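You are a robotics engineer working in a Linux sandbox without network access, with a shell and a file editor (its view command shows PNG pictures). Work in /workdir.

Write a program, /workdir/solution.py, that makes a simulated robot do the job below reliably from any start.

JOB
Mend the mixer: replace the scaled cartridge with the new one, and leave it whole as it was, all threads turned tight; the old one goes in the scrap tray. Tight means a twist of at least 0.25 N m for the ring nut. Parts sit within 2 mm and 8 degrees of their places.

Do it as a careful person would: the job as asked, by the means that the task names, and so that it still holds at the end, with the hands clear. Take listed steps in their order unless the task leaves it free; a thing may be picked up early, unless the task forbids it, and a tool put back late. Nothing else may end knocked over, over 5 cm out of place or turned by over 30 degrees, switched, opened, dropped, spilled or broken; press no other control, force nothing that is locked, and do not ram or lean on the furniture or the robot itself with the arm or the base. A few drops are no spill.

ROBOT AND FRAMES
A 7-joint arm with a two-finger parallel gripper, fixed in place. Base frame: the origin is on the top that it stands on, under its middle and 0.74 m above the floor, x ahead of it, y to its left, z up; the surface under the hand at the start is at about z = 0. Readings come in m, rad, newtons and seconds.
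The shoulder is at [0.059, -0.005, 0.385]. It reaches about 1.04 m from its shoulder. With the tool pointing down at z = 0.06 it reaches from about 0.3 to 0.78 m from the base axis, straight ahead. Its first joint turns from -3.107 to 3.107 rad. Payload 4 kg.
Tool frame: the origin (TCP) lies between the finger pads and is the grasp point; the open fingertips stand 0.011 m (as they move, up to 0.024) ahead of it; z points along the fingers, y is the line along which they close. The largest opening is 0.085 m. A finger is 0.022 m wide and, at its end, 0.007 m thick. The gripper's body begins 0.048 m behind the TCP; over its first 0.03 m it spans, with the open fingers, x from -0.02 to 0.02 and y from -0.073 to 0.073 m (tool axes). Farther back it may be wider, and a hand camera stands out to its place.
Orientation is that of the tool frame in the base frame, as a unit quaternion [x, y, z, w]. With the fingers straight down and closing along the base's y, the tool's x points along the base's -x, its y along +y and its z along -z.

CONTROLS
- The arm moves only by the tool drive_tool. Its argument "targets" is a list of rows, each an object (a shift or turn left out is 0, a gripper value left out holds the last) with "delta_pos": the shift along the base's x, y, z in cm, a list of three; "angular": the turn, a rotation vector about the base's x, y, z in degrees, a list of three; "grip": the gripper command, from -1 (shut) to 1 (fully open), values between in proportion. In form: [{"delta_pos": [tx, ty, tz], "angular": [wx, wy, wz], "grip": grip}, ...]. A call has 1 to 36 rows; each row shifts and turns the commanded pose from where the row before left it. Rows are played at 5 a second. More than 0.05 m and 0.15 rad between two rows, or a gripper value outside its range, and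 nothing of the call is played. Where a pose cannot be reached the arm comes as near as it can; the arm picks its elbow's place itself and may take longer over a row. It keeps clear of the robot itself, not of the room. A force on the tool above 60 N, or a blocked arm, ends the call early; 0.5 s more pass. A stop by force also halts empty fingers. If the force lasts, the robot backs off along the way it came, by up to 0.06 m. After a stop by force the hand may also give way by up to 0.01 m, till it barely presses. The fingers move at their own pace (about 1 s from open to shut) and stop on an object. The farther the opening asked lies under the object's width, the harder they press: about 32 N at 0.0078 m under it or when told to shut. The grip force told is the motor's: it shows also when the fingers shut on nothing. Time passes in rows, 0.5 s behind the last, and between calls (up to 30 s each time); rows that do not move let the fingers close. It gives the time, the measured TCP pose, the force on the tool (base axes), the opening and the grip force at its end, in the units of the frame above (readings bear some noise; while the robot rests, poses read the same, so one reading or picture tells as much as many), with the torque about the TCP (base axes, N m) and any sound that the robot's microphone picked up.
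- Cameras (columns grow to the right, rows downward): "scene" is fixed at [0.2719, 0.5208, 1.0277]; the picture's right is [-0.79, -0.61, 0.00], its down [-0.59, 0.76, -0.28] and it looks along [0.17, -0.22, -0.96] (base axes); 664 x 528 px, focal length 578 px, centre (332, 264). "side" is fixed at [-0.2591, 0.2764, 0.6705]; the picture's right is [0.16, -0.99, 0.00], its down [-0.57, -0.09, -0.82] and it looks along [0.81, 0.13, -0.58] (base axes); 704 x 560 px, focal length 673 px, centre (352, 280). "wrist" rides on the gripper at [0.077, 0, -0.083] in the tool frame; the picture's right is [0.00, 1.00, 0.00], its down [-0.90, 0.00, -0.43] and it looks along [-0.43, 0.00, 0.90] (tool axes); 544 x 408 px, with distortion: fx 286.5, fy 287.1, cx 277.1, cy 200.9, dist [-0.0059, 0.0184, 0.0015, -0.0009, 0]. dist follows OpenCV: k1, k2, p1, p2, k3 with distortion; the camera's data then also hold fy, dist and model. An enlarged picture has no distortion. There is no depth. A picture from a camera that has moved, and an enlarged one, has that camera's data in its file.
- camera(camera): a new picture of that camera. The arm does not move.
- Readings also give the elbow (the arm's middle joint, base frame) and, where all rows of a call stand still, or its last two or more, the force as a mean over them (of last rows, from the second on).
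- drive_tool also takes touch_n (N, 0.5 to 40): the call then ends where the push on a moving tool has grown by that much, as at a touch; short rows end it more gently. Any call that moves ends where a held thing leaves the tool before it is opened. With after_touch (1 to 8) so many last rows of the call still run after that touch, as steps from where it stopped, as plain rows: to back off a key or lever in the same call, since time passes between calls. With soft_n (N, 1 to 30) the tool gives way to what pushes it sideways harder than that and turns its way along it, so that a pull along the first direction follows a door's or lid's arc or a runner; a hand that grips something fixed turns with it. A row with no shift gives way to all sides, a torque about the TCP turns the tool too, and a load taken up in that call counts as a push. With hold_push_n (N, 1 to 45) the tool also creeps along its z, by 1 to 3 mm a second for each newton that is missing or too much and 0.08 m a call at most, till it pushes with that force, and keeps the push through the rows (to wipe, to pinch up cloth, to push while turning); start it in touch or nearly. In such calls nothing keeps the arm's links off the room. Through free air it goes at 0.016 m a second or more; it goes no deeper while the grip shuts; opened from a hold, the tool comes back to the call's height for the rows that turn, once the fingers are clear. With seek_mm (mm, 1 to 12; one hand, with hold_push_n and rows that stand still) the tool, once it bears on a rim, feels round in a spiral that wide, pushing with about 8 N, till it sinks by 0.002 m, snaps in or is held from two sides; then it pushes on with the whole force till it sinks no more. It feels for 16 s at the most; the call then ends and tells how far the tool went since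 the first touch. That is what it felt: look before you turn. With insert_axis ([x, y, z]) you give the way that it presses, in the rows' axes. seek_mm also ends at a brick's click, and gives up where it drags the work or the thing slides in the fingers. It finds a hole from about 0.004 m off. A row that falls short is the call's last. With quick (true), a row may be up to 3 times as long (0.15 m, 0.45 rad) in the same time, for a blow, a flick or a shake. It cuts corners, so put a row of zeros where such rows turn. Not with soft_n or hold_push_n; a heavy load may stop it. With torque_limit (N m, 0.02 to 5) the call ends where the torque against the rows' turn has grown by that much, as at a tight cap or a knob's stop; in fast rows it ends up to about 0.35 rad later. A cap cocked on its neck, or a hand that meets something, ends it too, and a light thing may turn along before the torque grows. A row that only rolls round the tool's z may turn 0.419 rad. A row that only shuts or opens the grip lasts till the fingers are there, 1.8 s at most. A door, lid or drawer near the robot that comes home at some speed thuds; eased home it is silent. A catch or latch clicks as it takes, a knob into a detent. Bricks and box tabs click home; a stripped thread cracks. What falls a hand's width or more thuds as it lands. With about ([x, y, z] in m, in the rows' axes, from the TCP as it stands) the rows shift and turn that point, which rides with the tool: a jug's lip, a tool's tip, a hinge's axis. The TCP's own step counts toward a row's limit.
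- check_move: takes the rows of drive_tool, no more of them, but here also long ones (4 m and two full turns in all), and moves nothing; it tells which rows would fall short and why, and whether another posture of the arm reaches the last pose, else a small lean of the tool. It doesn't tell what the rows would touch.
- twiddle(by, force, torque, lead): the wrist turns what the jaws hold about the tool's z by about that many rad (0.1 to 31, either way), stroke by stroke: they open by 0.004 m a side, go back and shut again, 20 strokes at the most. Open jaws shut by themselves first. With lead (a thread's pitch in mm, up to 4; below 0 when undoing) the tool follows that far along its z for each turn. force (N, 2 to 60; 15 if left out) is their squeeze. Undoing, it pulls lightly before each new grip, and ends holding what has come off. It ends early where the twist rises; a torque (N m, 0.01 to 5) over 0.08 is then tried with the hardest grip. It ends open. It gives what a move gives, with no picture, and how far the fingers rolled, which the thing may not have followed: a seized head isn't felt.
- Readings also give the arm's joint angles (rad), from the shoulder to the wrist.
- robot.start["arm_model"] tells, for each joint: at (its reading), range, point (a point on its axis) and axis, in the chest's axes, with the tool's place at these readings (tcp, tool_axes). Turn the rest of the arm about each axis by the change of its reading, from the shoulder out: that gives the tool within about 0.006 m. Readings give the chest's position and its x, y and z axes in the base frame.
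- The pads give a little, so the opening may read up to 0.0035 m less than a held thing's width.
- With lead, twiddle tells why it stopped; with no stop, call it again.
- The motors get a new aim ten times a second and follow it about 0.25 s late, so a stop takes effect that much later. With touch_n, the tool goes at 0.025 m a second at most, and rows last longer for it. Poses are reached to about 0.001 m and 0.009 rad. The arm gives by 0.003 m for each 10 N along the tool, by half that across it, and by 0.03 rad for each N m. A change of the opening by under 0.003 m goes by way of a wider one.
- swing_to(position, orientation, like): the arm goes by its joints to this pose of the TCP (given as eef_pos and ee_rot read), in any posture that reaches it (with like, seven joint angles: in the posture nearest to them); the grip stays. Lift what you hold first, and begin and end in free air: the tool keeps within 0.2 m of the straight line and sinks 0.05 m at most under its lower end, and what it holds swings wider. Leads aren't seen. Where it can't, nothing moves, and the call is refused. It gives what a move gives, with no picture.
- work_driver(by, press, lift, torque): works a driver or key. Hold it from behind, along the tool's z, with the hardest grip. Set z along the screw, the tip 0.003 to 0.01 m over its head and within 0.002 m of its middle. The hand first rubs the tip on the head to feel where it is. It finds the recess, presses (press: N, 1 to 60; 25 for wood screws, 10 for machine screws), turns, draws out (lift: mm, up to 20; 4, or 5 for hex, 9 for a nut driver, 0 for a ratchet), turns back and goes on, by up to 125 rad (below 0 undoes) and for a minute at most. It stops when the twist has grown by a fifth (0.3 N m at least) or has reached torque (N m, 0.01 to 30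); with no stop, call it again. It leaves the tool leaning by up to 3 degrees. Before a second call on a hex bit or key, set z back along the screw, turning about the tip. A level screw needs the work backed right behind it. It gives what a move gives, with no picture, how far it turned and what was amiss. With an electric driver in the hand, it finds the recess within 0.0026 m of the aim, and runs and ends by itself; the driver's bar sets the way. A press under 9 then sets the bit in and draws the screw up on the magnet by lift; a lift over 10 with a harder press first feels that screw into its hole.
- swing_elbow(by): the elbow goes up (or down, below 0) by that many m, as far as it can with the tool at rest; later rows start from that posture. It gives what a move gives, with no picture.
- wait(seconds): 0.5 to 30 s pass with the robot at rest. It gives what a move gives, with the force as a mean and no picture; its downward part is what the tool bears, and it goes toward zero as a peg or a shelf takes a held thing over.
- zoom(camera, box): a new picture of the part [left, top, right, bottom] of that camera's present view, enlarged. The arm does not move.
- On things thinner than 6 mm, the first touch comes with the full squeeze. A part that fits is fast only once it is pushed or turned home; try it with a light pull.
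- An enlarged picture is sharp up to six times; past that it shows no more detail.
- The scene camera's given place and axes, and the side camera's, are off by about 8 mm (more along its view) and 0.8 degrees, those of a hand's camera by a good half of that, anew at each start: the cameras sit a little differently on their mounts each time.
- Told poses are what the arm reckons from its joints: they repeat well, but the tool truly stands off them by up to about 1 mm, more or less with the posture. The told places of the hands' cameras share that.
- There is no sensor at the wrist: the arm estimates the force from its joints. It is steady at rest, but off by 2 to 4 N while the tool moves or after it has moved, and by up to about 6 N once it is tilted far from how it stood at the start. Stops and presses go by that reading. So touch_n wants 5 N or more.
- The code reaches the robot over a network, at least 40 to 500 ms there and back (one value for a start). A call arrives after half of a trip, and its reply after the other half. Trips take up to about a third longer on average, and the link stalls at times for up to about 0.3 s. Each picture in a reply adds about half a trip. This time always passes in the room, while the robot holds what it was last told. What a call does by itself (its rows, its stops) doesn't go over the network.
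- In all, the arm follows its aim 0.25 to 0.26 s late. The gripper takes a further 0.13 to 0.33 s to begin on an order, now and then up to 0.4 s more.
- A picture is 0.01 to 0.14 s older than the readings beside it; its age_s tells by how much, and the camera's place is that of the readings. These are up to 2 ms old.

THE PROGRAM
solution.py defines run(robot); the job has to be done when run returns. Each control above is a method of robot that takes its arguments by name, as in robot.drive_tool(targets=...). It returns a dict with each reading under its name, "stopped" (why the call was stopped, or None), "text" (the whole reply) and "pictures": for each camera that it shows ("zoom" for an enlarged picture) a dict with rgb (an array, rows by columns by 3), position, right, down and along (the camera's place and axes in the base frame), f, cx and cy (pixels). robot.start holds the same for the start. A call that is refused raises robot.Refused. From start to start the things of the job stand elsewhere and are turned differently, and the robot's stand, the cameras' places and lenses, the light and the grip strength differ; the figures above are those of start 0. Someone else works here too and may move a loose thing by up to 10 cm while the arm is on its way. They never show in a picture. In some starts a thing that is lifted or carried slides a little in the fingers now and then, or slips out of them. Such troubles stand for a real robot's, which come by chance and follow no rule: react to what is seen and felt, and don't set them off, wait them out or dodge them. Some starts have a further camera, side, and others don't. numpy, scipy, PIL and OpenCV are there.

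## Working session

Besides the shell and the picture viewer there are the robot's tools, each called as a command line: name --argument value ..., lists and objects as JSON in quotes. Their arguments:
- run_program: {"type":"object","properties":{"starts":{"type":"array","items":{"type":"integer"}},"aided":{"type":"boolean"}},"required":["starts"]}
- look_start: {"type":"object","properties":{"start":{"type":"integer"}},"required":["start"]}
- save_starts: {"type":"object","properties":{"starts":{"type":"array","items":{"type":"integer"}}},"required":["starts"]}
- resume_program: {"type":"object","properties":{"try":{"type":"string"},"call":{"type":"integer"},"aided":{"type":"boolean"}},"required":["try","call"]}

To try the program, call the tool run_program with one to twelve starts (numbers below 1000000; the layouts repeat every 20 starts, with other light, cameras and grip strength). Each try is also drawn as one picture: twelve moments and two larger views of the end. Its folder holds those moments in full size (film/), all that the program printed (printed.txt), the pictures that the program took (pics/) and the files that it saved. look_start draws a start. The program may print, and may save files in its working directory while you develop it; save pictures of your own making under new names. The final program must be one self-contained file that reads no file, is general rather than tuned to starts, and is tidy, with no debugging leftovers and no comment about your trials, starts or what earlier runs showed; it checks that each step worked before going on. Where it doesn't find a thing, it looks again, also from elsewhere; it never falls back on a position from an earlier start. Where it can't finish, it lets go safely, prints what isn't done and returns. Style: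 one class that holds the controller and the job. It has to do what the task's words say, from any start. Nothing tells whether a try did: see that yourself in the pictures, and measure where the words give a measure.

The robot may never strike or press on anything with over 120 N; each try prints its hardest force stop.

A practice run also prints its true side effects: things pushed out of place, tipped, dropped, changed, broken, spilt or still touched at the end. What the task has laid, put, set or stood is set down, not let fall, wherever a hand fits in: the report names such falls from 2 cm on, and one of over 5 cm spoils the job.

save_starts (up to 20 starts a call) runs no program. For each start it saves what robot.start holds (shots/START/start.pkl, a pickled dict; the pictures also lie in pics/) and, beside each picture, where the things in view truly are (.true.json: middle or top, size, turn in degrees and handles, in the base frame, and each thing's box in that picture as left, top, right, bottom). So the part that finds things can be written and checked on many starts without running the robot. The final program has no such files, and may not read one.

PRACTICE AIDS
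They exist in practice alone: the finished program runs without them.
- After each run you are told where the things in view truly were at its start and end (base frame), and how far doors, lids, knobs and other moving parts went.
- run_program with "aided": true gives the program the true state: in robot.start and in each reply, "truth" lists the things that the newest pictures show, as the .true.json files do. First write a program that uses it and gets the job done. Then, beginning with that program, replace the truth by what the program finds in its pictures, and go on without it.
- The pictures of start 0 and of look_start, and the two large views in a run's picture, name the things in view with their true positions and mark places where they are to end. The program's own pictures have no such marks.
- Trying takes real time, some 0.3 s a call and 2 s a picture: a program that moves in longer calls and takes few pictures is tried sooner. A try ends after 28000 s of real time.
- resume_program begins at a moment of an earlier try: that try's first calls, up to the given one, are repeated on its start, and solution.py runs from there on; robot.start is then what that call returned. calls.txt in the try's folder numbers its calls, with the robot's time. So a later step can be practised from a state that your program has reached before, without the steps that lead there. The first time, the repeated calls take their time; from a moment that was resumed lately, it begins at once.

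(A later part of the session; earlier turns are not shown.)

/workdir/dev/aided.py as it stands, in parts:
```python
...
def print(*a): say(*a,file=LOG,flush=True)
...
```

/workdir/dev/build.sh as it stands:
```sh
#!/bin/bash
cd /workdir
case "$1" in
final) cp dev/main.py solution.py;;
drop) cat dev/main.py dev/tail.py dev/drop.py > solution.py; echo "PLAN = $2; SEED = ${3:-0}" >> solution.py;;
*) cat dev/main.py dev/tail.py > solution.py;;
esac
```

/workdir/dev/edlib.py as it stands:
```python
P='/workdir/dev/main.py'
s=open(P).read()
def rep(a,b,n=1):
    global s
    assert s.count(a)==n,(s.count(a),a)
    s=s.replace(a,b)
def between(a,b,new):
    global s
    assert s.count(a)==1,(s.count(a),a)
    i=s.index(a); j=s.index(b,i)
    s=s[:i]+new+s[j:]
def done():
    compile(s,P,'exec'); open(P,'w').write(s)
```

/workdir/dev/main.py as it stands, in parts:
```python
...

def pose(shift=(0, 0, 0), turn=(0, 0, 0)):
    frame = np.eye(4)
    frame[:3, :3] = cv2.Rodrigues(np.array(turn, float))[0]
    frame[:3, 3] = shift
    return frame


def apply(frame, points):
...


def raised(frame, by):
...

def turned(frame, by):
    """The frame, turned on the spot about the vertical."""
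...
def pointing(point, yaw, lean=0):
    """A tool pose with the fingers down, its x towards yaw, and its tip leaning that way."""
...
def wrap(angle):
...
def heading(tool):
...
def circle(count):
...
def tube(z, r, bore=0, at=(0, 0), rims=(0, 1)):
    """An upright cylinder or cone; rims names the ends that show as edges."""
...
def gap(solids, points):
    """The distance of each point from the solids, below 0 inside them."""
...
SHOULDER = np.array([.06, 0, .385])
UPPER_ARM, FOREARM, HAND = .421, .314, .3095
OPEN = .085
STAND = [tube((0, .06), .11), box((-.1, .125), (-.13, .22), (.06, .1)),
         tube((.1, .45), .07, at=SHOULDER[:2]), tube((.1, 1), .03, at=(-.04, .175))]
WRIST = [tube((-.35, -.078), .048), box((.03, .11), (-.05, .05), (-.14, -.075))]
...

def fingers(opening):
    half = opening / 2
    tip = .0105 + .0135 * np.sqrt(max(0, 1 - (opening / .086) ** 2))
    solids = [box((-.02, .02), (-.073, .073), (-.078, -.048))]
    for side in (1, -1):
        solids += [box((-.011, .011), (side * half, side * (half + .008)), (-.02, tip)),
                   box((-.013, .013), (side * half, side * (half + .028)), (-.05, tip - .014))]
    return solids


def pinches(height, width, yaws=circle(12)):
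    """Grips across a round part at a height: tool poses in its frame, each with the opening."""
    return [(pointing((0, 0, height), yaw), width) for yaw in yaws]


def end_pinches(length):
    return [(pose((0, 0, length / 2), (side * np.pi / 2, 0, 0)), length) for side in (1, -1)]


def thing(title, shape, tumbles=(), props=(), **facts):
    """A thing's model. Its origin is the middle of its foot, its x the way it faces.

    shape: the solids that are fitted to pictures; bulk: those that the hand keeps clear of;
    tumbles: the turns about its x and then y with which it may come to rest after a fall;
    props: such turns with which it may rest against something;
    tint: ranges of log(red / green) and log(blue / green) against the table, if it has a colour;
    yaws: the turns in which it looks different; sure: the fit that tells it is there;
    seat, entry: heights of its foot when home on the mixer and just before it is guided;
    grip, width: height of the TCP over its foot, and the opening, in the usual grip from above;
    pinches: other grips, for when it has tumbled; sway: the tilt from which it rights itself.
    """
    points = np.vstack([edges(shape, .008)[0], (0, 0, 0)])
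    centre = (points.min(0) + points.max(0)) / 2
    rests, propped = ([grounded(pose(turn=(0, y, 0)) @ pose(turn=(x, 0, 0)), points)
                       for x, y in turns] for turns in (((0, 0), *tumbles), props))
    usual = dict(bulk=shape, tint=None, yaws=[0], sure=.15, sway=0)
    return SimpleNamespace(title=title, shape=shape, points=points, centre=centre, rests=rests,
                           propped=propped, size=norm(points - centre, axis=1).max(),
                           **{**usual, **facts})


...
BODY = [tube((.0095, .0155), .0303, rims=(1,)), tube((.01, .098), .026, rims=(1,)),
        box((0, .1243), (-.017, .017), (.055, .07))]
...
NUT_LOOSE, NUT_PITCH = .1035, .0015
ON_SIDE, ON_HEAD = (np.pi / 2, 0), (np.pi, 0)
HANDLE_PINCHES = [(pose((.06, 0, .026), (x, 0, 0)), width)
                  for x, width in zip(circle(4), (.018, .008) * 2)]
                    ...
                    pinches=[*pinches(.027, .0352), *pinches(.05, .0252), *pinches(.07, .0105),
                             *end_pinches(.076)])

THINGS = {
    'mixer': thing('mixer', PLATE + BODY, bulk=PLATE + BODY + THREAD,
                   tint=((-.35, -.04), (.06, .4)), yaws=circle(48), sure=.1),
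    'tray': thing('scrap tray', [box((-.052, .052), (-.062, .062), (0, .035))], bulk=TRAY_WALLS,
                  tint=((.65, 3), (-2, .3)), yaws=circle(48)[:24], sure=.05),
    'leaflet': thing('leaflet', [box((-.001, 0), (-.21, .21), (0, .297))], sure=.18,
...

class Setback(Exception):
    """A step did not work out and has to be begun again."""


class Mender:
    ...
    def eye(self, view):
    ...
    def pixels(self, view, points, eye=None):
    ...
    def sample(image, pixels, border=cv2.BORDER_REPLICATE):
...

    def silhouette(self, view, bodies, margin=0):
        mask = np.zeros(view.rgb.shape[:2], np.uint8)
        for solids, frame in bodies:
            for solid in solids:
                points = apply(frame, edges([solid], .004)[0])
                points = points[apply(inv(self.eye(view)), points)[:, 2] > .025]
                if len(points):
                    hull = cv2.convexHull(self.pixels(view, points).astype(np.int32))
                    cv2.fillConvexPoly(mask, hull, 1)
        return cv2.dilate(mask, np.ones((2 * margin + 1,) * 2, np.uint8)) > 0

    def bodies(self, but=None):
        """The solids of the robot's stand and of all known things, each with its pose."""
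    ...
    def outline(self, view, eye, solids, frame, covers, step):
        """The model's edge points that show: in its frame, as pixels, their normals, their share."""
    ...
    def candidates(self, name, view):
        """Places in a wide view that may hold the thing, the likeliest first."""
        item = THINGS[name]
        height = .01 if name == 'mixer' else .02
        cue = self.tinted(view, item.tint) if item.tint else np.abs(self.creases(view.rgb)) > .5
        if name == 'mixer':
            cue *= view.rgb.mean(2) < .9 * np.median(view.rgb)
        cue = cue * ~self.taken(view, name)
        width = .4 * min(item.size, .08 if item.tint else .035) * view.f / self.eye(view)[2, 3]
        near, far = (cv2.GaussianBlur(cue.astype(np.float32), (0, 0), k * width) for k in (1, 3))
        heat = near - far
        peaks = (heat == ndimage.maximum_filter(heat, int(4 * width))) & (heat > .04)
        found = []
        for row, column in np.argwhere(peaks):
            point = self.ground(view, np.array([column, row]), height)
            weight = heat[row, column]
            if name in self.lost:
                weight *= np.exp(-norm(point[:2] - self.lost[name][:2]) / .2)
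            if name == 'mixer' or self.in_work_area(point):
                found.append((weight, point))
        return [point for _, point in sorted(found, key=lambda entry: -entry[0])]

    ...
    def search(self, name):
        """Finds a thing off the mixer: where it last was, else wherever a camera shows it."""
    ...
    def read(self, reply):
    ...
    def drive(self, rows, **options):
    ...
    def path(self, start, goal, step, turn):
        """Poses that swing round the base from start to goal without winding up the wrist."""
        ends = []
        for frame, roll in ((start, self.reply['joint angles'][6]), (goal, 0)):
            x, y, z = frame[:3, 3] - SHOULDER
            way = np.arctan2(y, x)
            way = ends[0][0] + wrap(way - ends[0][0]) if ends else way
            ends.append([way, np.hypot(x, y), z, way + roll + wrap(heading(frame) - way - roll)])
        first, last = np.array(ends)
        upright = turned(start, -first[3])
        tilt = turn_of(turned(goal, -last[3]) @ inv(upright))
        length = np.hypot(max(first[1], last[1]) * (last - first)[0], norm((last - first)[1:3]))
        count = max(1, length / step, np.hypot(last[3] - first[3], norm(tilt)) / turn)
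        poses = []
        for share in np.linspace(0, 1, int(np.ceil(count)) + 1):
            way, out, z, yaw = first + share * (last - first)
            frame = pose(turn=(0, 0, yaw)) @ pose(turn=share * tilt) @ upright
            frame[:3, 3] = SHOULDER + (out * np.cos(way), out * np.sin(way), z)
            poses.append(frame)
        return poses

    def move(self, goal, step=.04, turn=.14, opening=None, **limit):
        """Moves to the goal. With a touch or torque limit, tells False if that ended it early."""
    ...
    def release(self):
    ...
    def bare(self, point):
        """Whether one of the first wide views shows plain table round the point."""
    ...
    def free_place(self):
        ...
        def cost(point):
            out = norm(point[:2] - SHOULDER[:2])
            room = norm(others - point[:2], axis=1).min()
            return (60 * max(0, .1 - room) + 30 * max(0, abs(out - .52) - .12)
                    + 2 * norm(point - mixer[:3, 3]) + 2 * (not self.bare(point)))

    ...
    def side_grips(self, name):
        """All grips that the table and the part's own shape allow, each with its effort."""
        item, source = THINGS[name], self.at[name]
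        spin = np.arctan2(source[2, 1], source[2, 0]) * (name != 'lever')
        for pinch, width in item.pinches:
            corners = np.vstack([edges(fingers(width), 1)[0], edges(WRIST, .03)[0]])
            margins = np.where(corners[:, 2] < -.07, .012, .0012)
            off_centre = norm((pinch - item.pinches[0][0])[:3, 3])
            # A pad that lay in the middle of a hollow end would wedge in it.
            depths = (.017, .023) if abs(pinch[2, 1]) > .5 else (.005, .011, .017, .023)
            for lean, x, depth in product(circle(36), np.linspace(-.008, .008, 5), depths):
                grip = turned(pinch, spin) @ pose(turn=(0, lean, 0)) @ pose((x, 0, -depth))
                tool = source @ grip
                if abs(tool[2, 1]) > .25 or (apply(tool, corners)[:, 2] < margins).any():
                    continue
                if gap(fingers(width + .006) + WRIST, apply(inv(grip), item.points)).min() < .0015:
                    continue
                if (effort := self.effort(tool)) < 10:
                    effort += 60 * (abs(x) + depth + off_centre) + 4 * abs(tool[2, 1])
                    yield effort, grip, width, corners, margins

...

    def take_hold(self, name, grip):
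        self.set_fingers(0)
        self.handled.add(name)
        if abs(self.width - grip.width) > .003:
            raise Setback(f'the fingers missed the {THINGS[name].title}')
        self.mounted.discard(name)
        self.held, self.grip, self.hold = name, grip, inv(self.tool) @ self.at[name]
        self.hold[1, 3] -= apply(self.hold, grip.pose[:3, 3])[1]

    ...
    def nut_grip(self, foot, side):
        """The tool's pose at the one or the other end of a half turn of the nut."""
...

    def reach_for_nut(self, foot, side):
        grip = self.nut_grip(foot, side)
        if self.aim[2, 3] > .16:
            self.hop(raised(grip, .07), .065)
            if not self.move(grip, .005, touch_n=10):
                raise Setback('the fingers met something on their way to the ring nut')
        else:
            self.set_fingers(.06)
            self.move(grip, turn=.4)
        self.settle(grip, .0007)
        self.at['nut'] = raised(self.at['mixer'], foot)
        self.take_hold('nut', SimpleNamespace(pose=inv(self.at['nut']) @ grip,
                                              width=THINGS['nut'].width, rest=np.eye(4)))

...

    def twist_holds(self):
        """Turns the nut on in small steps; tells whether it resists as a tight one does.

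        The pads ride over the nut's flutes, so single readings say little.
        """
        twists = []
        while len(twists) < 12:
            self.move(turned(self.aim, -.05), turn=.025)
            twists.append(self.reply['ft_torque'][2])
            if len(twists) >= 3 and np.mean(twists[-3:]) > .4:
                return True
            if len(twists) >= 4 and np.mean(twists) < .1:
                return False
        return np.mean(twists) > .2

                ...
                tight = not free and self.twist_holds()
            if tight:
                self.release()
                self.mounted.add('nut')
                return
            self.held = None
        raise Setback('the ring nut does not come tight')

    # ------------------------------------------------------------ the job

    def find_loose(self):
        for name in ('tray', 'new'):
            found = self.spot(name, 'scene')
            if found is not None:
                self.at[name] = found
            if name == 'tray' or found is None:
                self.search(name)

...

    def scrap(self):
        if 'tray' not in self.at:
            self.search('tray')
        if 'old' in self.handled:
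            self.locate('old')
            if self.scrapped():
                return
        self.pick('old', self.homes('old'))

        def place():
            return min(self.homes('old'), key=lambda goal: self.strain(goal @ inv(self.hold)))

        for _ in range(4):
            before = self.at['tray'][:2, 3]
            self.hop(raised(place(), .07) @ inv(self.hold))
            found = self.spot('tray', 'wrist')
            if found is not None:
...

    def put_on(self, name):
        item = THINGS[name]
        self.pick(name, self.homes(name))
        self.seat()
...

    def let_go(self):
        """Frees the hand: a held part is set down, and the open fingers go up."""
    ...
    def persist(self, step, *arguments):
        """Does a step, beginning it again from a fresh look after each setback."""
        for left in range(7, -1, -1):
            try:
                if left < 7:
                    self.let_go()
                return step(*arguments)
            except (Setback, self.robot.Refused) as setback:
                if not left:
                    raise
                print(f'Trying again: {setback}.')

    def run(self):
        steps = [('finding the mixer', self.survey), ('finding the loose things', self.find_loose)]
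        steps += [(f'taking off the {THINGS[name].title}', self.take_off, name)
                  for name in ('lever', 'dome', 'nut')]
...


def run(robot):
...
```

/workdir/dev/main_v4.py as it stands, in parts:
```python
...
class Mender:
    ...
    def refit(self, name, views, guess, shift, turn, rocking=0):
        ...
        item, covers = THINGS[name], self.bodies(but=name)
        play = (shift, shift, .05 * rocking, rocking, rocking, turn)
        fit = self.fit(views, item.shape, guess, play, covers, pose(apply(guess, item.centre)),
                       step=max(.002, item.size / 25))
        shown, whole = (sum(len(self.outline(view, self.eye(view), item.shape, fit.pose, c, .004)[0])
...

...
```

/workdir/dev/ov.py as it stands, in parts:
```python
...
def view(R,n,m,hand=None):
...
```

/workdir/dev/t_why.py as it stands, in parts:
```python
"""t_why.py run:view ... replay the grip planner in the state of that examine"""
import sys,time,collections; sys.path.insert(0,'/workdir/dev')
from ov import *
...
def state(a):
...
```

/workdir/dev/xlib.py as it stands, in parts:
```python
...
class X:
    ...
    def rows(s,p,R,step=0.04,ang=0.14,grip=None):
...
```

```bash
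cd /workdir; for s in 5 7 11 14 17; do echo "== $s"; awk '/^[0-9]+ /{n=$1; who=$2; w=$0} /^(TURN|SETBACK|REFUSED)/{ if ($1=="SETBACK") {match(w,/p=\[[^]]*\]/); p=substr(w,RSTART,RLENGTH); match(w,/ w=[0-9.]+/); print n, who, p, substr(w,RSTART,RLENGTH), $0} else print n, $0}' runs/033_start$s/log.txt | grep -B1 -E 'SETBACK|REFUSED' | grep -v -E '^--|not to be seen' | cut -c1-190; done
```

```text
== 5
47 TURN new 90->90 w=0.076 room=0.018 hind=0.0 lean=10 effort=15.6 clear=0.0125
54 set_fingers<take_hold<grasp p=[ 0.5402 -0.5029  0.0401]  w=0.0533 SETBACK the fingers missed the new cartridge
69 TURN new 90->90 w=0.076 room=0.018 hind=0.0 lean=40 effort=17.2 clear=0.0137
79 set_fingers<take_hold<grasp p=[ 0.5297 -0.4982  0.0302]  w=0.0533 SETBACK the fingers missed the new cartridge
95 TURN new 90->90 w=0.076 room=0.018 hind=4.0 lean=40 effort=17.2 clear=0.0129
105 set_fingers<take_hold<grasp p=[ 0.5243 -0.5049  0.0304]  w=0.0533 SETBACK the fingers missed the new cartridge
122 TURN new 90->90 w=0.076 room=0.018 hind=4.8 lean=10 effort=15.6 clear=0.0065
129 set_fingers<take_hold<grasp p=[ 0.5224 -0.5193  0.0396]  w=0.0536 SETBACK the fingers missed the new cartridge
146 pick<take_off<logged p=[ 0.3255 -0.4526  0.1866]  w=0.0 SETBACK the lever slipped out
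163 TURN lever 180->90 w=0.047 room=0.018 hind=0.0 lean=-20 effort=18.0 clear=0.0195
173 swing<hop<lower p=[ 0.6341 -0.3186  0.2278]  w=0.0 SETBACK the lever slipped out
217 TURN lever 90->20 w=0.047 room=0.018 hind=0.0 lean=-10 effort=8.4 clear=0.0491
226 hop<lower<set_up p=[ 0.4144 -0.2024  0.2208]  w=0.0 SETBACK the lever slipped out
237 TURN lever 180->90 w=0.047 room=0.018 hind=0.0 lean=-40 effort=17.1 clear=0.0601
253 lower<set_up<pick p=[ 0.5172 -0.2549  0.046 ]  w=0.0 SETBACK the lever slipped out
== 7
43 hop<drop<logged p=[0.5691 0.0033 0.1899]  w=0.0 SETBACK the new cartridge slipped out
109 TURN new 90->0 w=0.0352 room=0.018 hind=0.0 lean=-20 effort=5.2 clear=0.0348
152 lower<take_off<logged p=[0.4651 0.0443 0.0553]  w=0.0185 SETBACK the lever slipped out
202 TURN lever 180->90 w=0.047 room=0.018 hind=0.0 lean=-40 effort=17.1 clear=0.0667
212 hop<lower<set_up p=[0.375  0.0581 0.0644]  w=0.0 SETBACK the lever slipped out
254 TURN lever 90->20 w=0.047 room=0.018 hind=0.0 lean=-10 effort=8.1 clear=0.1116
264 swing<hop<lower p=[0.5491 0.2524 0.1536]  w=0.0 SETBACK the lever slipped out
523 TURN dome 90->0 w=0.0524 room=0.018 hind=0.0 lean=-30 effort=4.6 clear=0.0915
745 swing<hop<drop p=[ 0.6591 -0.1505  0.1899]  w=0.0 SETBACK the scaled cartridge slipped out
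== 11
45 TURN new 90->0 w=0.0352 room=0.018 hind=0.0 lean=-40 effort=4.3 clear=0.1173
98 LOOK   SETBACK the lever is no longer where it was
127 hop<drop<logged p=[0.5326 0.2108 0.1299]  w=0.0 SETBACK the lever slipped out
196 TURN lever 90->20 w=0.047 room=0.018 hind=0.0 lean=-10 effort=8.2 clear=0.0761
209 hop<lower<set_up p=[0.5016 0.1595 0.1186]  w=0.0 SETBACK the lever slipped out
472 TURN dome 90->0 w=0.0524 room=0.018 hind=0.0 lean=-30 effort=4.6 clear=0.0742
489 lower<set_up<logged p=[0.4267 0.2101 0.0663]  w=0.0 SETBACK the dome cover slipped out
768 TURN old 90->90 w=0.0352 room=0.018 hind=0.0 lean=-30 effort=15.4 clear=0.0335
779 swing<hop<lower p=[0.3807 0.0534 0.1842]  w=0.0 SETBACK the scaled cartridge slipped out
== 14
42 TURN new 90->0 w=0.0352 room=0.018 hind=0.0 lean=-30 effort=4.5 clear=0.0944
144 swing<hop<drop p=[0.1537 0.3964 0.1544]  w=0.0 SETBACK the dome cover slipped out
160 TURN dome 180->90 w=0.0524 room=0.018 hind=0.0 lean=-40 effort=16.7 clear=0.1227
173 swing<hop<lower p=[0.0426 0.4338 0.1756]  w=0.0 SETBACK the dome cover slipped out
289 TURN dome 180->90 w=0.0524 room=0.018 hind=0.0 lean=-30 effort=16.9 clear=0.0121
300 REFUSED swing_to swing<hop<lower it found no way there; nothing moved [-0.098  0.721  0.153] [ 1.87  0.96 -0.01  1.52 -1.35 -0.23  0.37]
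300 REFUSED drive_tool swing<hop<lower row 1 steps farther than a row can; nothing moved 0 0
302 REFUSED swing_to swing<hop<lower it found no way there; nothing moved [-0.066  0.654  0.143] [ 2.    0.93 -0.    1.64 -1.6  -0.53  0.33]
323 TURN dome 90->0 w=0.0524 room=0.018 hind=0.0 lean=-30 effort=4.6 clear=0.0335
335 REFUSED swing_to swing<hop<lower it found no way there; nothing moved [0.071 0.622 0.149] [ 1.74  0.83 -0.    1.81 -1.44 -0.39  0.05]
336 REFUSED swing_to swing<hop<lower it found no way there; nothing moved [0.135 0.466 0.205] [ 2.01  0.88  0.    1.89 -1.93 -1.15  0.41]
454 TURN nut 90->0 w=0.0465 room=0.018 hind=0.0 lean=-40 effort=5.2 clear=0.0435
464 REFUSED swing_to swing<hop<lower it found no way there; nothing moved [-0.047  0.358  0.205] [ 2.33  0.71 -0.05  1.91  0.75  1.11 -0.31]
476 REFUSED swing_to swing<hop<look_out it found no way there; nothing moved [0.02  0.361 0.147] [ 2.05  0.72  0.11  1.92  0.38  0.81 -1.76]
500 TURN nut 50->0 w=0.0465 room=0.018 hind=7.2 lean=10 effort=4.4 clear=0.0047
521 REFUSED swing_to swing<hop<look_out it found no way there; nothing moved [-0.125  0.56   0.192] [ 1.85  0.66 -0.03  1.9  -0.73  0.05 -0.46]
535 hop<lower<take_off p=[0.3637 0.5194 0.2142]  w=0.0 SETBACK the scaled cartridge slipped out
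580 hop<drop<logged p=[0.2284 0.458  0.2008]  w=0.0 SETBACK the scaled cartridge slipped out
616 TURN old 90->90 w=0.076 room=0.018 hind=0.0 lean=-0 effort=14.8 clear=0.0151
623 set_fingers<take_hold<grasp p=[0.4854 0.4686 0.0398]  w=0.0553 SETBACK the fingers missed the scaled cartridge
678 TURN old 90->0 w=0.0352 room=0.018 hind=0.0 lean=-40 effort=5.0 clear=0.0125
688 REFUSED swing_to swing<hop<lower it found no way there; nothing moved [0.028 0.455 0.164] [ 1.49  0.9   0.03  1.39 -0.29  1.27  1.25]
== 17
67 TURN new 90->0 w=0.0352 room=0.018 hind=0.0 lean=-40 effort=4.4 clear=0.0586
77 REFUSED swing_to swing<hop<lower it found no way there; nothing moved [-0.146  0.435  0.133] [2.07 0.69 0.04 1.95 0.08 0.3  0.39]
78 REFUSED swing_to swing<hop<lower it found no way there; nothing moved [-0.06   0.573  0.22 ] [ 1.89  0.66  0.    2.16 -0.43 -0.56  0.17]
136 TURN lever 180->90 w=0.047 room=0.018 hind=0.0 lean=50 effort=17.3 clear=0.0516
138 REFUSED swing_to swing<hop<grasp it found no way there; nothing moved [-0.113  0.502  0.141] [ 2.11  0.72  0.06  2.03 -1.35 -0.25  0.09]
145 grasp<set_up<logged p=[0.0448 0.3901 0.0283]  w=0.0652 SETBACK the fingers met something on their way to the lever
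148 REFUSED swing_to swing<hop<sight_leaflet it found no way there; nothing moved [-0.135  0.611  0.28 ] [ 2.2   0.59  0.34  1.85 -1.41 -0.01  0.71]
189 TURN lever 90->20 w=0.047 room=0.018 hind=0.0 lean=-10 effort=8.1 clear=0.0667
201 swing<hop<lower p=[-0.0341  0.4248  0.2043]  w=0.0 SETBACK the lever slipped out
227 hop<lower<take_off p=[0.041  0.4247 0.0802]  w=0.0 SETBACK the dome cover slipped out
237 TURN dome 180->90 w=0.0524 room=0.018 hind=0.0 lean=50 effort=16.8 clear=0.0260
240 REFUSED swing_to swing<hop<grasp it found no way there; nothing moved [-0.012  0.453  0.205] [ 2.23  0.67  0.    2.31 -1.31 -0.82  0.2 ]
269 TURN dome 90->0 w=0.0524 room=0.018 hind=0.0 lean=-30 effort=4.6 clear=0.0222
280 REFUSED swing_to swing<hop<lower it found no way there; nothing moved [0.201 0.567 0.215] [ 1.13  0.63 -0.04  1.96  1.47 -0.3  -0.05]
281 REFUSED swing_to swing<hop<lower it found no way there; nothing moved [0.067 0.375 0.28 ] [ 0.79  0.61  0.    2.2   2.   -1.16 -0.35]
291 REFUSED swing_to swing<hop<look_out it found no way there; nothing moved [0.066 0.375 0.265] [1.55 0.34 0.   1.96 0.   0.85 0.55]
335 TURN dome 180->90 w=0.0524 room=0.018 hind=0.0 lean=-40 effort=16.7 clear=0.0332
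346 REFUSED swing_to swing<hop<lower it found no way there; nothing moved [-0.031  0.569  0.149] [ 1.85  0.75 -0.01  1.92 -1.47 -0.25  0.26]
347 REFUSED swing_to swing<hop<lower it found no way there; nothing moved [0.116 0.35  0.205] [ 2.05  0.73  0.    2.05 -2.24 -1.07  0.36]
365 TURN dome 90->0 w=0.0524 room=0.018 hind=0.0 lean=-30 effort=4.6 clear=0.0394
446 hop<inspect<locate p=[-0.1647  0.245   0.2138]  w=0.0808 SETBACK the arm did not get there (out of reach)
513 swing<hop<drop p=[0.1781 0.4146 0.1483]  w=0.0 SETBACK the ring nut slipped out
523 TURN nut 180->90 w=0.0465 room=0.018 hind=1.5 lean=60 effort=18.1 clear=0.0076
537 swing<hop<lower p=[0.2161 0.3763 0.2177]  w=0.0 SETBACK the ring nut slipped out
561 swing<hop<drop p=[0.1577 0.3758 0.1526]  w=0.0 SETBACK the ring nut slipped out
572 TURN nut 180->90 w=0.0465 room=0.018 hind=0.0 lean=-40 effort=17.6 clear=0.0178
583 REFUSED swing_to swing<hop<lower it found no way there; nothing moved [0.019 0.613 0.152] [ 1.72  0.78 -0.01  1.83 -1.51 -0.18  0.23]
584 REFUSED swing_to swing<hop<lower it found no way there; nothing moved [0.117 0.351 0.205] [ 2.04  0.72  0.    2.05 -2.26 -1.06  0.38]
602 TURN nut 90->0 w=0.0465 room=0.018 hind=0.0 lean=-40 effort=5.2 clear=0.0397
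625 REFUSED swing_to swing<hop<look_out it found no way there; nothing moved [0.06  0.379 0.21 ] [1.57 0.45 0.   2.02 0.   0.68 0.53]
668 TURN nut 180->90 w=0.0465 room=0.018 hind=0.0 lean=-30 effort=18.0 clear=0.0164
679 REFUSED swing_to swing<hop<lower it found no way there; nothing moved [-0.162  0.705  0.178] [ 2.    0.92 -0.01  1.55 -1.31 -0.31  0.63]
680 REFUSED swing_to swing<hop<lower it found no way there; nothing moved [0.117 0.351 0.22 ] [ 2.11  0.8   0.    2.01 -2.23 -1.21  0.31]
698 TURN nut 90->0 w=0.0465 room=0.018 hind=0.0 lean=-40 effort=5.2 clear=0.0377
721 REFUSED swing_to swing<hop<look_out it found no way there; nothing moved [0.06  0.379 0.21 ] [1.57 0.45 0.   2.02 0.   0.68 0.54]
769 TURN old 86->90 w=0.0252 room=0.018 hind=0.0 lean=24 effort=16.6 clear=0.0162
790 lower<set_up<logged p=[-0.0514  0.4686  0.0391]  w=0.0248 SETBACK the scaled cartridge found no footing
822 hop<drop<logged p=[0.2022 0.2742 0.1901]  w=0.0 SETBACK the scaled cartridge slipped out
```

```bash
cd /workdir; cat > dev/slipstat.py <<'E'
import glob,re,collections,sys
C=collections.defaultdict(lambda:[0,0]); rows=[]
for d in sorted(glob.glob('/workdir/runs/0[23]*_start*/log.txt')):
    turn=None; cur=None; name=None; L=open(d).read().split('\n')
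    for i,l in enumerate(L):
        if l.startswith('STEP'): turn=None; cur=None
        if l.startswith('TURN'): turn=l.split()
        k=re.match(r"   FIT \d+ (confirm|inspect)\S* \['(\w+)'\]",l)
        if k: name=k[2]
        k=re.match(r'(\d+) set_fingers<take_hold<grasp t=(\S+) p=\[(.*?)\].* w=(\S+)',l)
        if k:
            if turn: a,b=map(int,turn[2].split('->')); key=(turn[1],'%3d->%3d'%(round(a/45)*45,round(b/45)*45),turn[3])
            else: key=(name,'std','')
            cur=(key,d[14:-8],k[1],float(k[3].split()[2]),k[4],turn[4:] if turn else ''); C[key][0]+=1; turn=None; t0=float(k[2]); rows.append([*cur,''])
        if l.startswith('SETBACK') and 'slipped' in l and cur:
            C[cur[0]][1]+=1; rows[-1][-1]='SLIP '+L[i-1].split()[1]; cur=None
for k in sorted(C): print(*k,C[k])
if len(sys.argv)>1:
    for r in rows:
        if r[0][0]==sys.argv[1] and r[0][1]!='std': print(*r[0][1:],*r[1:5],[x for x in r[5] if x.startswith('lean')],r[6])
E
python dev/slipstat.py lever
```

```text
dome  90->  0 w=0.0524 [18, 1]
dome  90-> 90 w=0.0524 [1, 0]
dome 180-> 90 w=0.0524 [19, 1]
dome std  [135, 2]
lever   0->  0 w=0.047 [1, 0]
lever  90->  0 w=0.047 [5, 4]
lever  90-> 45 w=0.047 [14, 0]
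lever  90-> 90 w=0.031 [1, 0]
lever 180-> 90 w=0.047 [20, 6]
lever 180->180 w=0.047 [1, 0]
lever std  [147, 11]
new   0->  0 w=0.0352 [3, 1]
new  90->  0 w=0.0352 [19, 1]
new  90-> 90 w=0.0352 [6, 1]
new  90-> 90 w=0.076 [4, 0]
new std  [67, 4]
nut  45->  0 w=0.0465 [1, 0]
nut  90->  0 w=0.0465 [14, 0]
nut  90-> 90 w=0.0174 [2, 0]
nut 180-> 90 w=0.0465 [23, 4]
nut std  [75, 8]
old  90->  0 w=0.0105 [1, 0]
old  90->  0 w=0.0252 [1, 0]
old  90->  0 w=0.0352 [13, 0]
old  90-> 90 w=0.0252 [1, 0]
old  90-> 90 w=0.0352 [9, 3]
old  90-> 90 w=0.076 [1, 0]
old std  [81, 5]
 90-> 45 w=0.047 021_start2 130 0.0355 0.0467 ['lean=-0'] 
  0->  0 w=0.047 021_start4 175 0.0251 0.0468 ['lean=0'] 
 90-> 45 w=0.047 024_start44 197 0.0408 0.0468 ['lean=0'] 
 90-> 45 w=0.047 024_start49 439 0.0347 0.0467 ['lean=-0'] 
180-> 90 w=0.047 025_start10 183 0.0319 0.0468 ['lean=-40'] SLIP hop<lower<set_up
180-> 90 w=0.047 025_start10 202 0.0318 0.0468 ['lean=-40'] 
 90-> 45 w=0.047 025_start10 235 0.0338 0.0468 ['lean=-0'] 
180-> 90 w=0.047 025_start14 136 0.0338 0.0473 ['lean=-30'] 
 90-> 45 w=0.047 025_start14 165 0.0334 0.0467 ['lean=0'] 
180-> 90 w=0.047 025_start5 243 0.0321 0.0468 ['lean=-40'] 
 90-> 45 w=0.047 025_start5 268 0.0339 0.0468 ['lean=0'] 
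180-> 90 w=0.047 025_start8 116 0.0349 0.0468 ['lean=-30'] 
 90-> 45 w=0.047 025_start8 143 0.0352 0.0468 ['lean=0'] 
 90-> 45 w=0.047 029_start10 137 0.0346 0.0468 ['lean=-0'] 
180-> 90 w=0.047 029_start5 118 0.0325 0.0468 ['lean=-40'] SLIP swing<hop<lower
180->180 w=0.047 029_start5 144 0.0397 0.0468 ['lean=8'] 
180-> 90 w=0.047 029_start5 182 0.0302 0.0473 ['lean=50'] 
 90-> 45 w=0.047 029_start5 209 0.034 0.0468 ['lean=-0'] 
 90-> 90 w=0.031 029_start7 177 0.0285 0.0307 ['lean=2'] 
 90-> 45 w=0.047 029_start7 203 0.0349 0.0467 ['lean=-0'] 
180-> 90 w=0.047 029_start7 268 0.0303 0.0473 ['lean=50'] 
 90-> 45 w=0.047 029_start7 296 0.0344 0.0467 ['lean=0'] 
180-> 90 w=0.047 029_start7 372 0.0475 0.0467 ['lean=-30'] 
 90-> 45 w=0.047 029_start7 407 0.0345 0.0467 ['lean=-0'] 
180-> 90 w=0.047 029_start7 463 0.0322 0.0467 ['lean=-40'] SLIP hop<lower<set_up
180-> 90 w=0.047 029_start8 208 0.0327 0.0468 ['lean=-40'] 
 90-> 45 w=0.047 029_start8 237 0.0351 0.0468 ['lean=0'] 
180-> 90 w=0.047 029_start9 162 0.031 0.0472 ['lean=50'] 
 90-> 45 w=0.047 029_start9 190 0.0342 0.0469 ['lean=-0'] 
180-> 90 w=0.047 033_start11 174 0.0336 0.0467 ['lean=-30'] 
 90->  0 w=0.047 033_start11 203 0.0472 0.046 ['lean=-10'] SLIP hop<lower<set_up
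180-> 90 w=0.047 033_start11 242 0.0316 0.0467 ['lean=-40'] 
 90->  0 w=0.047 033_start11 271 0.0468 0.046 ['lean=-10'] 
180-> 90 w=0.047 033_start17 166 0.0327 0.0468 ['lean=-40'] 
 90->  0 w=0.047 033_start17 196 0.0471 0.046 ['lean=-10'] SLIP swing<hop<lower
180-> 90 w=0.047 033_start5 170 0.0382 0.0468 ['lean=-20'] SLIP swing<hop<lower
180-> 90 w=0.047 033_start5 197 0.0308 0.0468 ['lean=50'] 
 90->  0 w=0.047 033_start5 224 0.0479 0.0455 ['lean=-10'] SLIP hop<lower<set_up
180-> 90 w=0.047 033_start5 245 0.0317 0.0468 ['lean=-40'] SLIP lower<set_up<pick
180-> 90 w=0.047 033_start7 210 0.0321 0.0467 ['lean=-40'] SLIP hop<lower<set_up
180-> 90 w=0.047 033_start7 232 0.032 0.0467 ['lean=-40'] 
 90->  0 w=0.047 033_start7 261 0.047 0.046 ['lean=-10'] SLIP swing<hop<lower
```

```bash
cd /workdir; export OMP_NUM_THREADS=1; cat > /tmp/e.py <<'E'
import sys; sys.path.insert(0,'/workdir/dev')
from edlib import *
between('''def pinches(height, width''','''def thing(title''','''def pinches(height, width, yaws=circle(12)):
    """Grips across a round part: tool poses in its frame, the opening, and how far it may stay back."""
    return [(pointing((0, 0, height), yaw), width, SETBACKS) for yaw in yaws]


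def end_pinches(length, hollow=True):
    """Grips from end to end; a pad that lay in the middle of a hollow end would wedge in it."""
    return [(pose((0, 0, length / 2), (side * np.pi / 2, 0, 0)), length,
             (.017, .023) if hollow else (.005,)) for side in (1, -1)]


'''.replace('SETBACKS','STAND_OFFS'))
rep('''OPEN = .085
''','''OPEN = .085
STAND_OFFS = (.005, .011, .017)
''')
rep('''HANDLE_PINCHES = [(pose((.06, 0, .026), (x, 0, 0)), width)''','''HANDLE_PINCHES = [(pose((.06, 0, .026), (x, 0, 0)), width, STAND_OFFS)''')
rep('*end_pinches(.076)','*end_pinches(.076, hollow=False)')
rep('for pinch, width in item.pinches:','for pinch, width, depths in item.pinches:')
rep('''            # A pad that lay in the middle of a hollow end would wedge in it.
            depths = (.017, .023) if abs(pinch[2, 1]) > .5 else (.005, .011, .017, .023)
''','')
rep('np.hypot(last[3] - first[3], norm(tilt)) / turn)','norm(tilt + (0, 0, last[3] - first[3])) / turn)')
done()
E
python /tmp/e.py; python dev/t_why.py 030_75:203 | tail -1; awk 'length>100{print FILENAME": "FNR": "length}' dev/main.py | wc -l;  awk 'length>104{print FNR": "length}' dev/main.py; python -m pyflakes dev/main.py 2>&1 | head; python - <<'E'
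import re
s=open('/workdir/dev/main.py').read()
for n in set(re.findall(r'def (\w+)',s))|set(re.findall(r'^([A-Z_]{3,})\b',s,re.M)):
    if len(re.findall(r'\b'+n+r'\b',s))<2: print('unused',n)
E
```

```text
chosen 0.0174 15.862384319343267 46.18835541740301 0.018 lever 90.00000000000001 8.213699102401733
18
566: 105
927: 106
python3.13: No module named pyflakes
unused __init__
```

```bash
cd /workdir; awk 'length>100{print FNR": "$0}' dev/main.py; python - <<'E'
import ast
t=ast.parse(open('/workdir/dev/main.py').read())
print([ (n.name,n.end_lineno-n.lineno) for c in t.body for n in (c.body if isinstance(c,ast.ClassDef) else [c]) if isinstance(n,ast.FunctionDef) and not ast.get_docstring(n) and n.end_lineno-n.lineno>3])
# unused locals
for f in ast.walk(t):
    if isinstance(f,ast.FunctionDef):
        st={n.id for n in ast.walk(f) if isinstance(n,ast.Name) and isinstance(n.ctx,ast.Store)}|{a.arg for a in f.args.args}
        ld={n.id for n in ast.walk(f) if isinstance(n,ast.Name) and isinstance(n.ctx,ast.Load)}
        if st-ld-{'_','self'}: print(f.name,st-ld-{'_','self'})
E
```

```text
171:     """Joint angles that bring the tool to a pose, with the elbow up and the forearm least rolled."""
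196:     """Grips across a round part: tool poses in its frame, the opening, and how far it may stay back."""
236: # Behind the mixer are a sloping leaflet and the wall; unless it is measured, all that side is shunned.
357:         return cv2.remap(image, pixels.astype(np.float32), None, cv2.INTER_LINEAR, borderMode=border)
412:         """The model's edge points that show: in its frame, as pixels, their normals, their share."""
476:     def fit(self, views, solids, guess, play, covers=(), pivot=None, camera_play=(0,) * 6, step=.002):
554:         return back < forward < .39 and abs(aside) < .5 and .16 < norm(point[:2] - SHOULDER[:2]) < .95
566:         creases *= self.silhouette(view, [([tube((0, .02), 2 * item.size + .02)], pose(point))]) & ~taken
577:                 pixels, normals = self.outline(view, self.eye(view), item.shape, frame, (), .004)[1:3]
610:         fit = self.fit(views, item.shape, guess, (shift, shift, .05 * rocking, rocking, rocking, turn),
615:             fit.score *= gap(BODY, apply(inv(self.at['mixer']) @ fit.pose, item.points)).min() > -.006
630:         """Brings the wrist camera in plain sight of a point, turning the hand by at least so much."""
744:         fits = [self.fit(views, whole, turned(guess, flip), (.012, .012, .006, 0, 0, .03), step=.004)
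821:             fit = max((self.fit([view], item.shape, raised(home, up), (.002, .002, .005, .1, .1, .2),
851:         stop = reply['stopped'] or ', '.join(words for words in ('out of reach', 'leant on something')
927:             self.aim = pose(goal[:3, 3] - .7 * shift) @ pose(turn=-.7 * angle) @ pose(-goal[:3, 3]) @ goal
1048:             patch, table = (self.sample(view.rgb, self.pixels(view, p)[None], cv2.BORDER_CONSTANT)[0]
1287:         self.drive([{'delta_pos': [0, 0, 0]}] * 3, hold_push_n=12, seek_mm=3, insert_axis=[0, 0, -1])
[('pose', 4), ('fingers', 7), ('__init__', 17), ('silhouette', 9), ('read', 4), ('take_hold', 7), ('reach_for_nut', 12), ('tighten', 15), ('find_loose', 6), ('scrap', 23), ('put_on', 8), ('run', 17)]
```

```bash
cd /workdir; python - <<'E'
import glob,re
for d in sorted(glob.glob('runs/028_start*/log.txt')+glob.glob('runs/03[01]_start*/log.txt')):
    out=[];n=0
    for l in open(d):
        if re.match(r'\d+ tighten',l):
            n+=1; tz=re.search(r'Tz=(\S+)',l)[1]; last=tz
            if 'stopped' in l: out.append(f'|s{n} psi{re.search(r"psi=(\S+)",l)[1]} {tz}:')
        if re.match(r'\d+ twist_holds',l): out.append(re.search(r'Tz=(\S+)',l)[1])
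    print(d[5:-8],' '.join(out))
E
```

```text
028_start56 |s7 psi50.9 -0.1: 0.48 0.4 0.75
028_start57 |s7 psi152.9 0.31: 0.57 0.63 0.76
028_start58 |s7 psi69.0 0.04: 0.25 0.49 0.69
028_start59 |s7 psi85.1 -0.05: 0.34 0.63 0.66
028_start60 |s7 psi104.7 -0.19: 0.59 0.66 0.79
028_start61 |s7 psi72.5 -0.27: 0.68 0.56 0.56
028_start62 |s7 psi-31.5 -0.45: 0.49 0.36 0.41
028_start63 |s7 psi73.9 -0.39: 0.45 0.34 0.74
028_start64 |s7 psi77.1 -0.25: 0.34 0.31 0.8
028_start65 |s7 psi6.5 -0.65: 0.44 0.78 1.09
028_start66 |s7 psi52.5 -0.46: 0.49 0.35 0.45
028_start67 |s7 psi45.6 -0.16: 0.57 0.43 0.88
030_start68 |s7 psi147.8 0.03: 0.2 -0.03 0.52 0.44 0.8
030_start69 |s7 psi75.3 -0.12: 0.61 0.72 0.7
030_start70 |s7 psi54.3 -0.16: 0.72 0.53 0.41
030_start71 |s7 psi59.9 -0.59: 0.53 0.34 0.36
030_start72 |s7 psi75.2 -0.01: 0.6 0.65 0.35
030_start73 |s7 psi79.4 0.03: 0.13 0.5 0.41 1.03
030_start74 |s7 psi121.0 -0.47: 0.39 0.34 0.25 0.46 0.71
030_start75 
030_start76 |s7 psi55.5 -0.41: 0.13 0.21 0.49 0.96
030_start77 |s7 psi157.0 0.09: 0.53 0.63 0.83
030_start78 |s7 psi58.7 -0.52: 0.1 0.23 0.47 0.2 0.42 0.38 0.32 0.08 -0.1 -0.16 0.27 0.17 |s8 psi-41.8 -0.37: 0.16 0.26 0.24 0.17 0.15 -0.07 0.26 0.59 0.45
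030_start79 |s7 psi83.8 -0.37: 0.59 0.64 0.69
031_start75 |s7 psi57.6 0.08: 0.41 0.58 0.61
```

```bash
cd /workdir; export OMP_NUM_THREADS=1; cat > /tmp/e.py <<'E'
import sys; sys.path.insert(0,'/workdir/dev')
from edlib import *
rep('"""Joint angles that bring the tool to a pose, with the elbow up and the forearm least rolled."""','"""Joint angles that bring the tool to a pose, with the elbow up and the least forearm roll."""')
rep('"""Grips across a round part: tool poses in its frame, the opening, and how far it may stay back."""','"""Grips across a round part: the tool\'s pose in its frame, the opening, the stand-offs."""')
rep('# Behind the mixer are a sloping leaflet and the wall; unless it is measured, all that side is shunned.','# Behind the mixer are the wall and a sloping leaflet; till that is measured, the side is shunned.')
rep('''        return cv2.remap(image, pixels.astype(np.float32), None, cv2.INTER_LINEAR, borderMode=border)''','''        return cv2.remap(image, np.float32(pixels), None, cv2.INTER_LINEAR, borderMode=border)''')
rep('''"""The model's edge points that show: in its frame, as pixels, their normals, their share."""''','''"""The model's edge points that show: in its frame, as pixels, their normals and share."""''')
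rep('''    def fit(self, views, solids, guess, play, covers=(), pivot=None, camera_play=(0,) * 6, step=.002):''','''    def fit(self, views, solids, guess, play, covers=(), pivot=None, camera_play=(0,) * 6,
            step=.002):''')
rep('''        return back < forward < .39 and abs(aside) < .5 and .16 < norm(point[:2] - SHOULDER[:2]) < .95''','''        out = norm(point[:2] - SHOULDER[:2])
        return back < forward < .39 and abs(aside) < .5 and .16 < out < .95''')
rep('''        creases *= self.silhouette(view, [([tube((0, .02), 2 * item.size + .02)], pose(point))]) & ~taken''','''        near = self.silhouette(view, [([tube((0, .02), 2 * item.size + .02)], pose(point))])
        creases *= near & ~taken''')
rep('''                pixels, normals = self.outline(view, self.eye(view), item.shape, frame, (), .004)[1:3]''','''                _, pixels, normals, _ = self.outline(view, eye, item.shape, frame, (), .004)''')
rep('''        item = THINGS[name]
        shrink = min''','''        item, eye = THINGS[name], self.eye(view)
        shrink = min''')
rep('''        fit = self.fit(views, item.shape, guess, (shift, shift, .05 * rocking, rocking, rocking, turn),
                       self.bodies(but=name), pose(apply(guess, item.centre)),
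                       step=max(.002, item.size / 25))''','''        play = (shift, shift, .05 * rocking, rocking, rocking, turn)
        fit = self.fit(views, item.shape, guess, play, self.bodies(but=name),
                       pose(apply(guess, item.centre)), step=max(.002, item.size / 25))''')
rep('''            fit.score *= gap(BODY, apply(inv(self.at['mixer']) @ fit.pose, item.points)).min() > -.006''','''            points = apply(inv(self.at['mixer']) @ fit.pose, item.points)
            fit.score *= gap(BODY, points).min() > -.006''')
rep('"""Brings the wrist camera in plain sight of a point, turning the hand by at least so much."""','"""Brings the wrist camera in plain sight of a point, turning the hand so much or more."""')
rep('''        fits = [self.fit(views, whole, turned(guess, flip), (.012, .012, .006, 0, 0, .03), step=.004)
                for flip in (0, np.pi)]''','''        play = (.012, .012, .006, 0, 0, .03)
        fits = [self.fit(views, whole, turned(guess, flip), play, step=.004) for flip in (0, np.pi)]''')
rep('''            fit = max((self.fit([view], item.shape, raised(home, up), (.002, .002, .005, .1, .1, .2),
                                covers) for up in (0, .01, .02)), key=lambda fit: fit.score)''','''            play = (.002, .002, .005, .1, .1, .2)
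            fit = max((self.fit([view], item.shape, raised(home, up), play, covers)
                       for up in (0, .01, .02)), key=lambda fit: fit.score)''')
rep('''        stop = reply['stopped'] or ', '.join(words for words in ('out of reach', 'leant on something')
                                             if words in reply['text'])''','''        warnings = [said for said in ('out of reach', 'leant on something') if said in reply['text']]
        stop = reply['stopped'] or ', '.join(warnings)'''.replace('warnings','faults'))
rep('''            self.aim = pose(goal[:3, 3] - .7 * shift) @ pose(turn=-.7 * angle) @ pose(-goal[:3, 3]) @ goal''','''            self.aim = pose(goal[:3, 3] - .7 * shift, -.7 * angle) @ pose(-goal[:3, 3]) @ goal''')
rep('''            patch, table = (self.sample(view.rgb, self.pixels(view, p)[None], cv2.BORDER_CONSTANT)[0]
                            for p in (disc, beside))''','''            patch, table = (self.sample(view.rgb, self.pixels(view, [p]), cv2.BORDER_CONSTANT)[0]
                            for p in (disc, beside))''')
rep('''        self.drive([{'delta_pos': [0, 0, 0]}] * 3, hold_push_n=12, seek_mm=3, insert_axis=[0, 0, -1])''','''        still = [{'delta_pos': [0, 0, 0]}] * 3
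        self.drive(still, hold_push_n=12, seek_mm=3, insert_axis=[0, 0, -1])''')
rep('''def pose(shift=(0, 0, 0), turn=(0, 0, 0)):
''','''def pose(shift=(0, 0, 0), turn=(0, 0, 0)):
    """The frame at that shift, turned by that rotation vector."""
''')
rep('''def fingers(opening):
''','''def fingers(opening):
    """The gripper's solids in the tool frame."""
''')
rep('''    def silhouette(self, view, bodies, margin=0):
''','''    def silhouette(self, view, bodies, margin=0):
        """The pixels that the bodies cover, with a margin."""
''')
rep('''    def take_hold(self, name, grip):
''','''    def take_hold(self, name, grip):
        """Shuts the fingers and tells by their opening that they have the part."""
''')
rep('''    def reach_for_nut(self, foot, side):
''','''    def reach_for_nut(self, foot, side):
        """Grips the nut on its thread, ready for a half turn."""
''')
between('''    def twist_holds(self):''','''    # ------------------------------------------------------------ the job''','''    def tight_twist(self):
        """Turns the nut on in small steps; gives its twist if that is a tight one's, else None.

        The pads ride over the nut's flutes, so single readings say little.
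        """
        twists, most = [], 0
        while len(twists) < 12:
            self.move(turned(self.aim, -.05), turn=.025)
            twists.append(self.reply['ft_torque'][2])
            if len(twists) >= 3 and (most := max(most, np.mean(twists[-3:]))) > .4:
                return most
            if len(twists) >= 4 and np.mean(twists) < .1:
                return None
        return most if np.mean(twists) > .2 and most > .3 else None

    def tighten(self):
        """Turns the nut down by half turns till it is tight."""
        foot = NUT_LOOSE
        for stroke in range(12):
            self.reach_for_nut(foot, 1)
            foot = max(foot - NUT_PITCH / 2, THINGS['nut'].seat)
            twist = self.tight_twist() if stroke > 6 else None
            end = self.nut_grip(foot, -1)
            while not twist and wrap(heading(self.aim) - heading(end) - 1.5) > -1.45:
                if not self.move(end, turn=.2 if stroke < 6 else .08, torque_limit=.4):
                    twist = self.tight_twist()
            if twist:
                self.release()
                self.mounted.add('nut')
                print(f'The ring nut is tight, with a twist of {twist:.2f} N m.')
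                return
            self.held = None
        raise Setback('the ring nut does not come tight')

''')
rep('''    def find_loose(self):
''','''    def find_loose(self):
        """Finds the scrap tray and the new cartridge, so that the hand keeps clear of them."""
''')
rep('''    def scrap(self):
''','''    def scrap(self):
        """Stands the old cartridge in the tray, looking again for the tray on the way."""
''')
rep('''    def put_on(self, name):
''','''    def put_on(self, name):
        """Fits a part and looks whether it sits right."""
''')
rep('''        for left in range(7, -1, -1):
            try:
                if left < 7:
                    self.let_go()
                return step(*arguments)
            except (Setback, self.robot.Refused) as setback:
                if not left:
                    raise''','''        for attempt in range(ATTEMPTS):
            try:
                if attempt:
                    self.let_go()
                return step(*arguments)
            except (Setback, self.robot.Refused) as setback:
                if attempt == ATTEMPTS - 1:
                    raise''')
rep('''

class Setback(Exception):''','''ATTEMPTS = 8


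class Setback(Exception):''')
rep('''    def run(self):
''','''    def run(self):
        """Does the steps in their order, says what is left undone, and clears the hand."""
''')
done()
E
python /tmp/e.py; awk 'length>100{print FNR": "$0}' dev/main.py; sed -n '/^THINGS/,/^class Setback/p' dev/main.py | tail -8; python dev/t_ex.py 025_5:842 | tail -1; python - <<'E'
import sys; sys.path.insert(0,'/workdir/dev')
from t_why import *
R,m,name,f,n=state('030_75:203'); print([m.bare(apply(m.at['mixer'],(x,.15,0))) for x in (0,.1,.2,.5)])
E
cp dev/main.py dev/main_v7.py; dev/build.sh final
```

```text
                 grip=.024, width=.0465, pinches=pinches(.0087, .0465) + end_pinches(.0174)),
    'old': thing('scaled cartridge', sure=.12, **AS_CARTRIDGE),
    'new': thing('new cartridge', tint=((-2, -.25), (.25, 2)), **AS_CARTRIDGE),
}
ATTEMPTS = 8


class Setback(Exception):
025_5:842 old ok was=False true tilt 92 err=1.6 tilt=90 [0.14, 0.17] cpu=12
[True, True, True, False]
```

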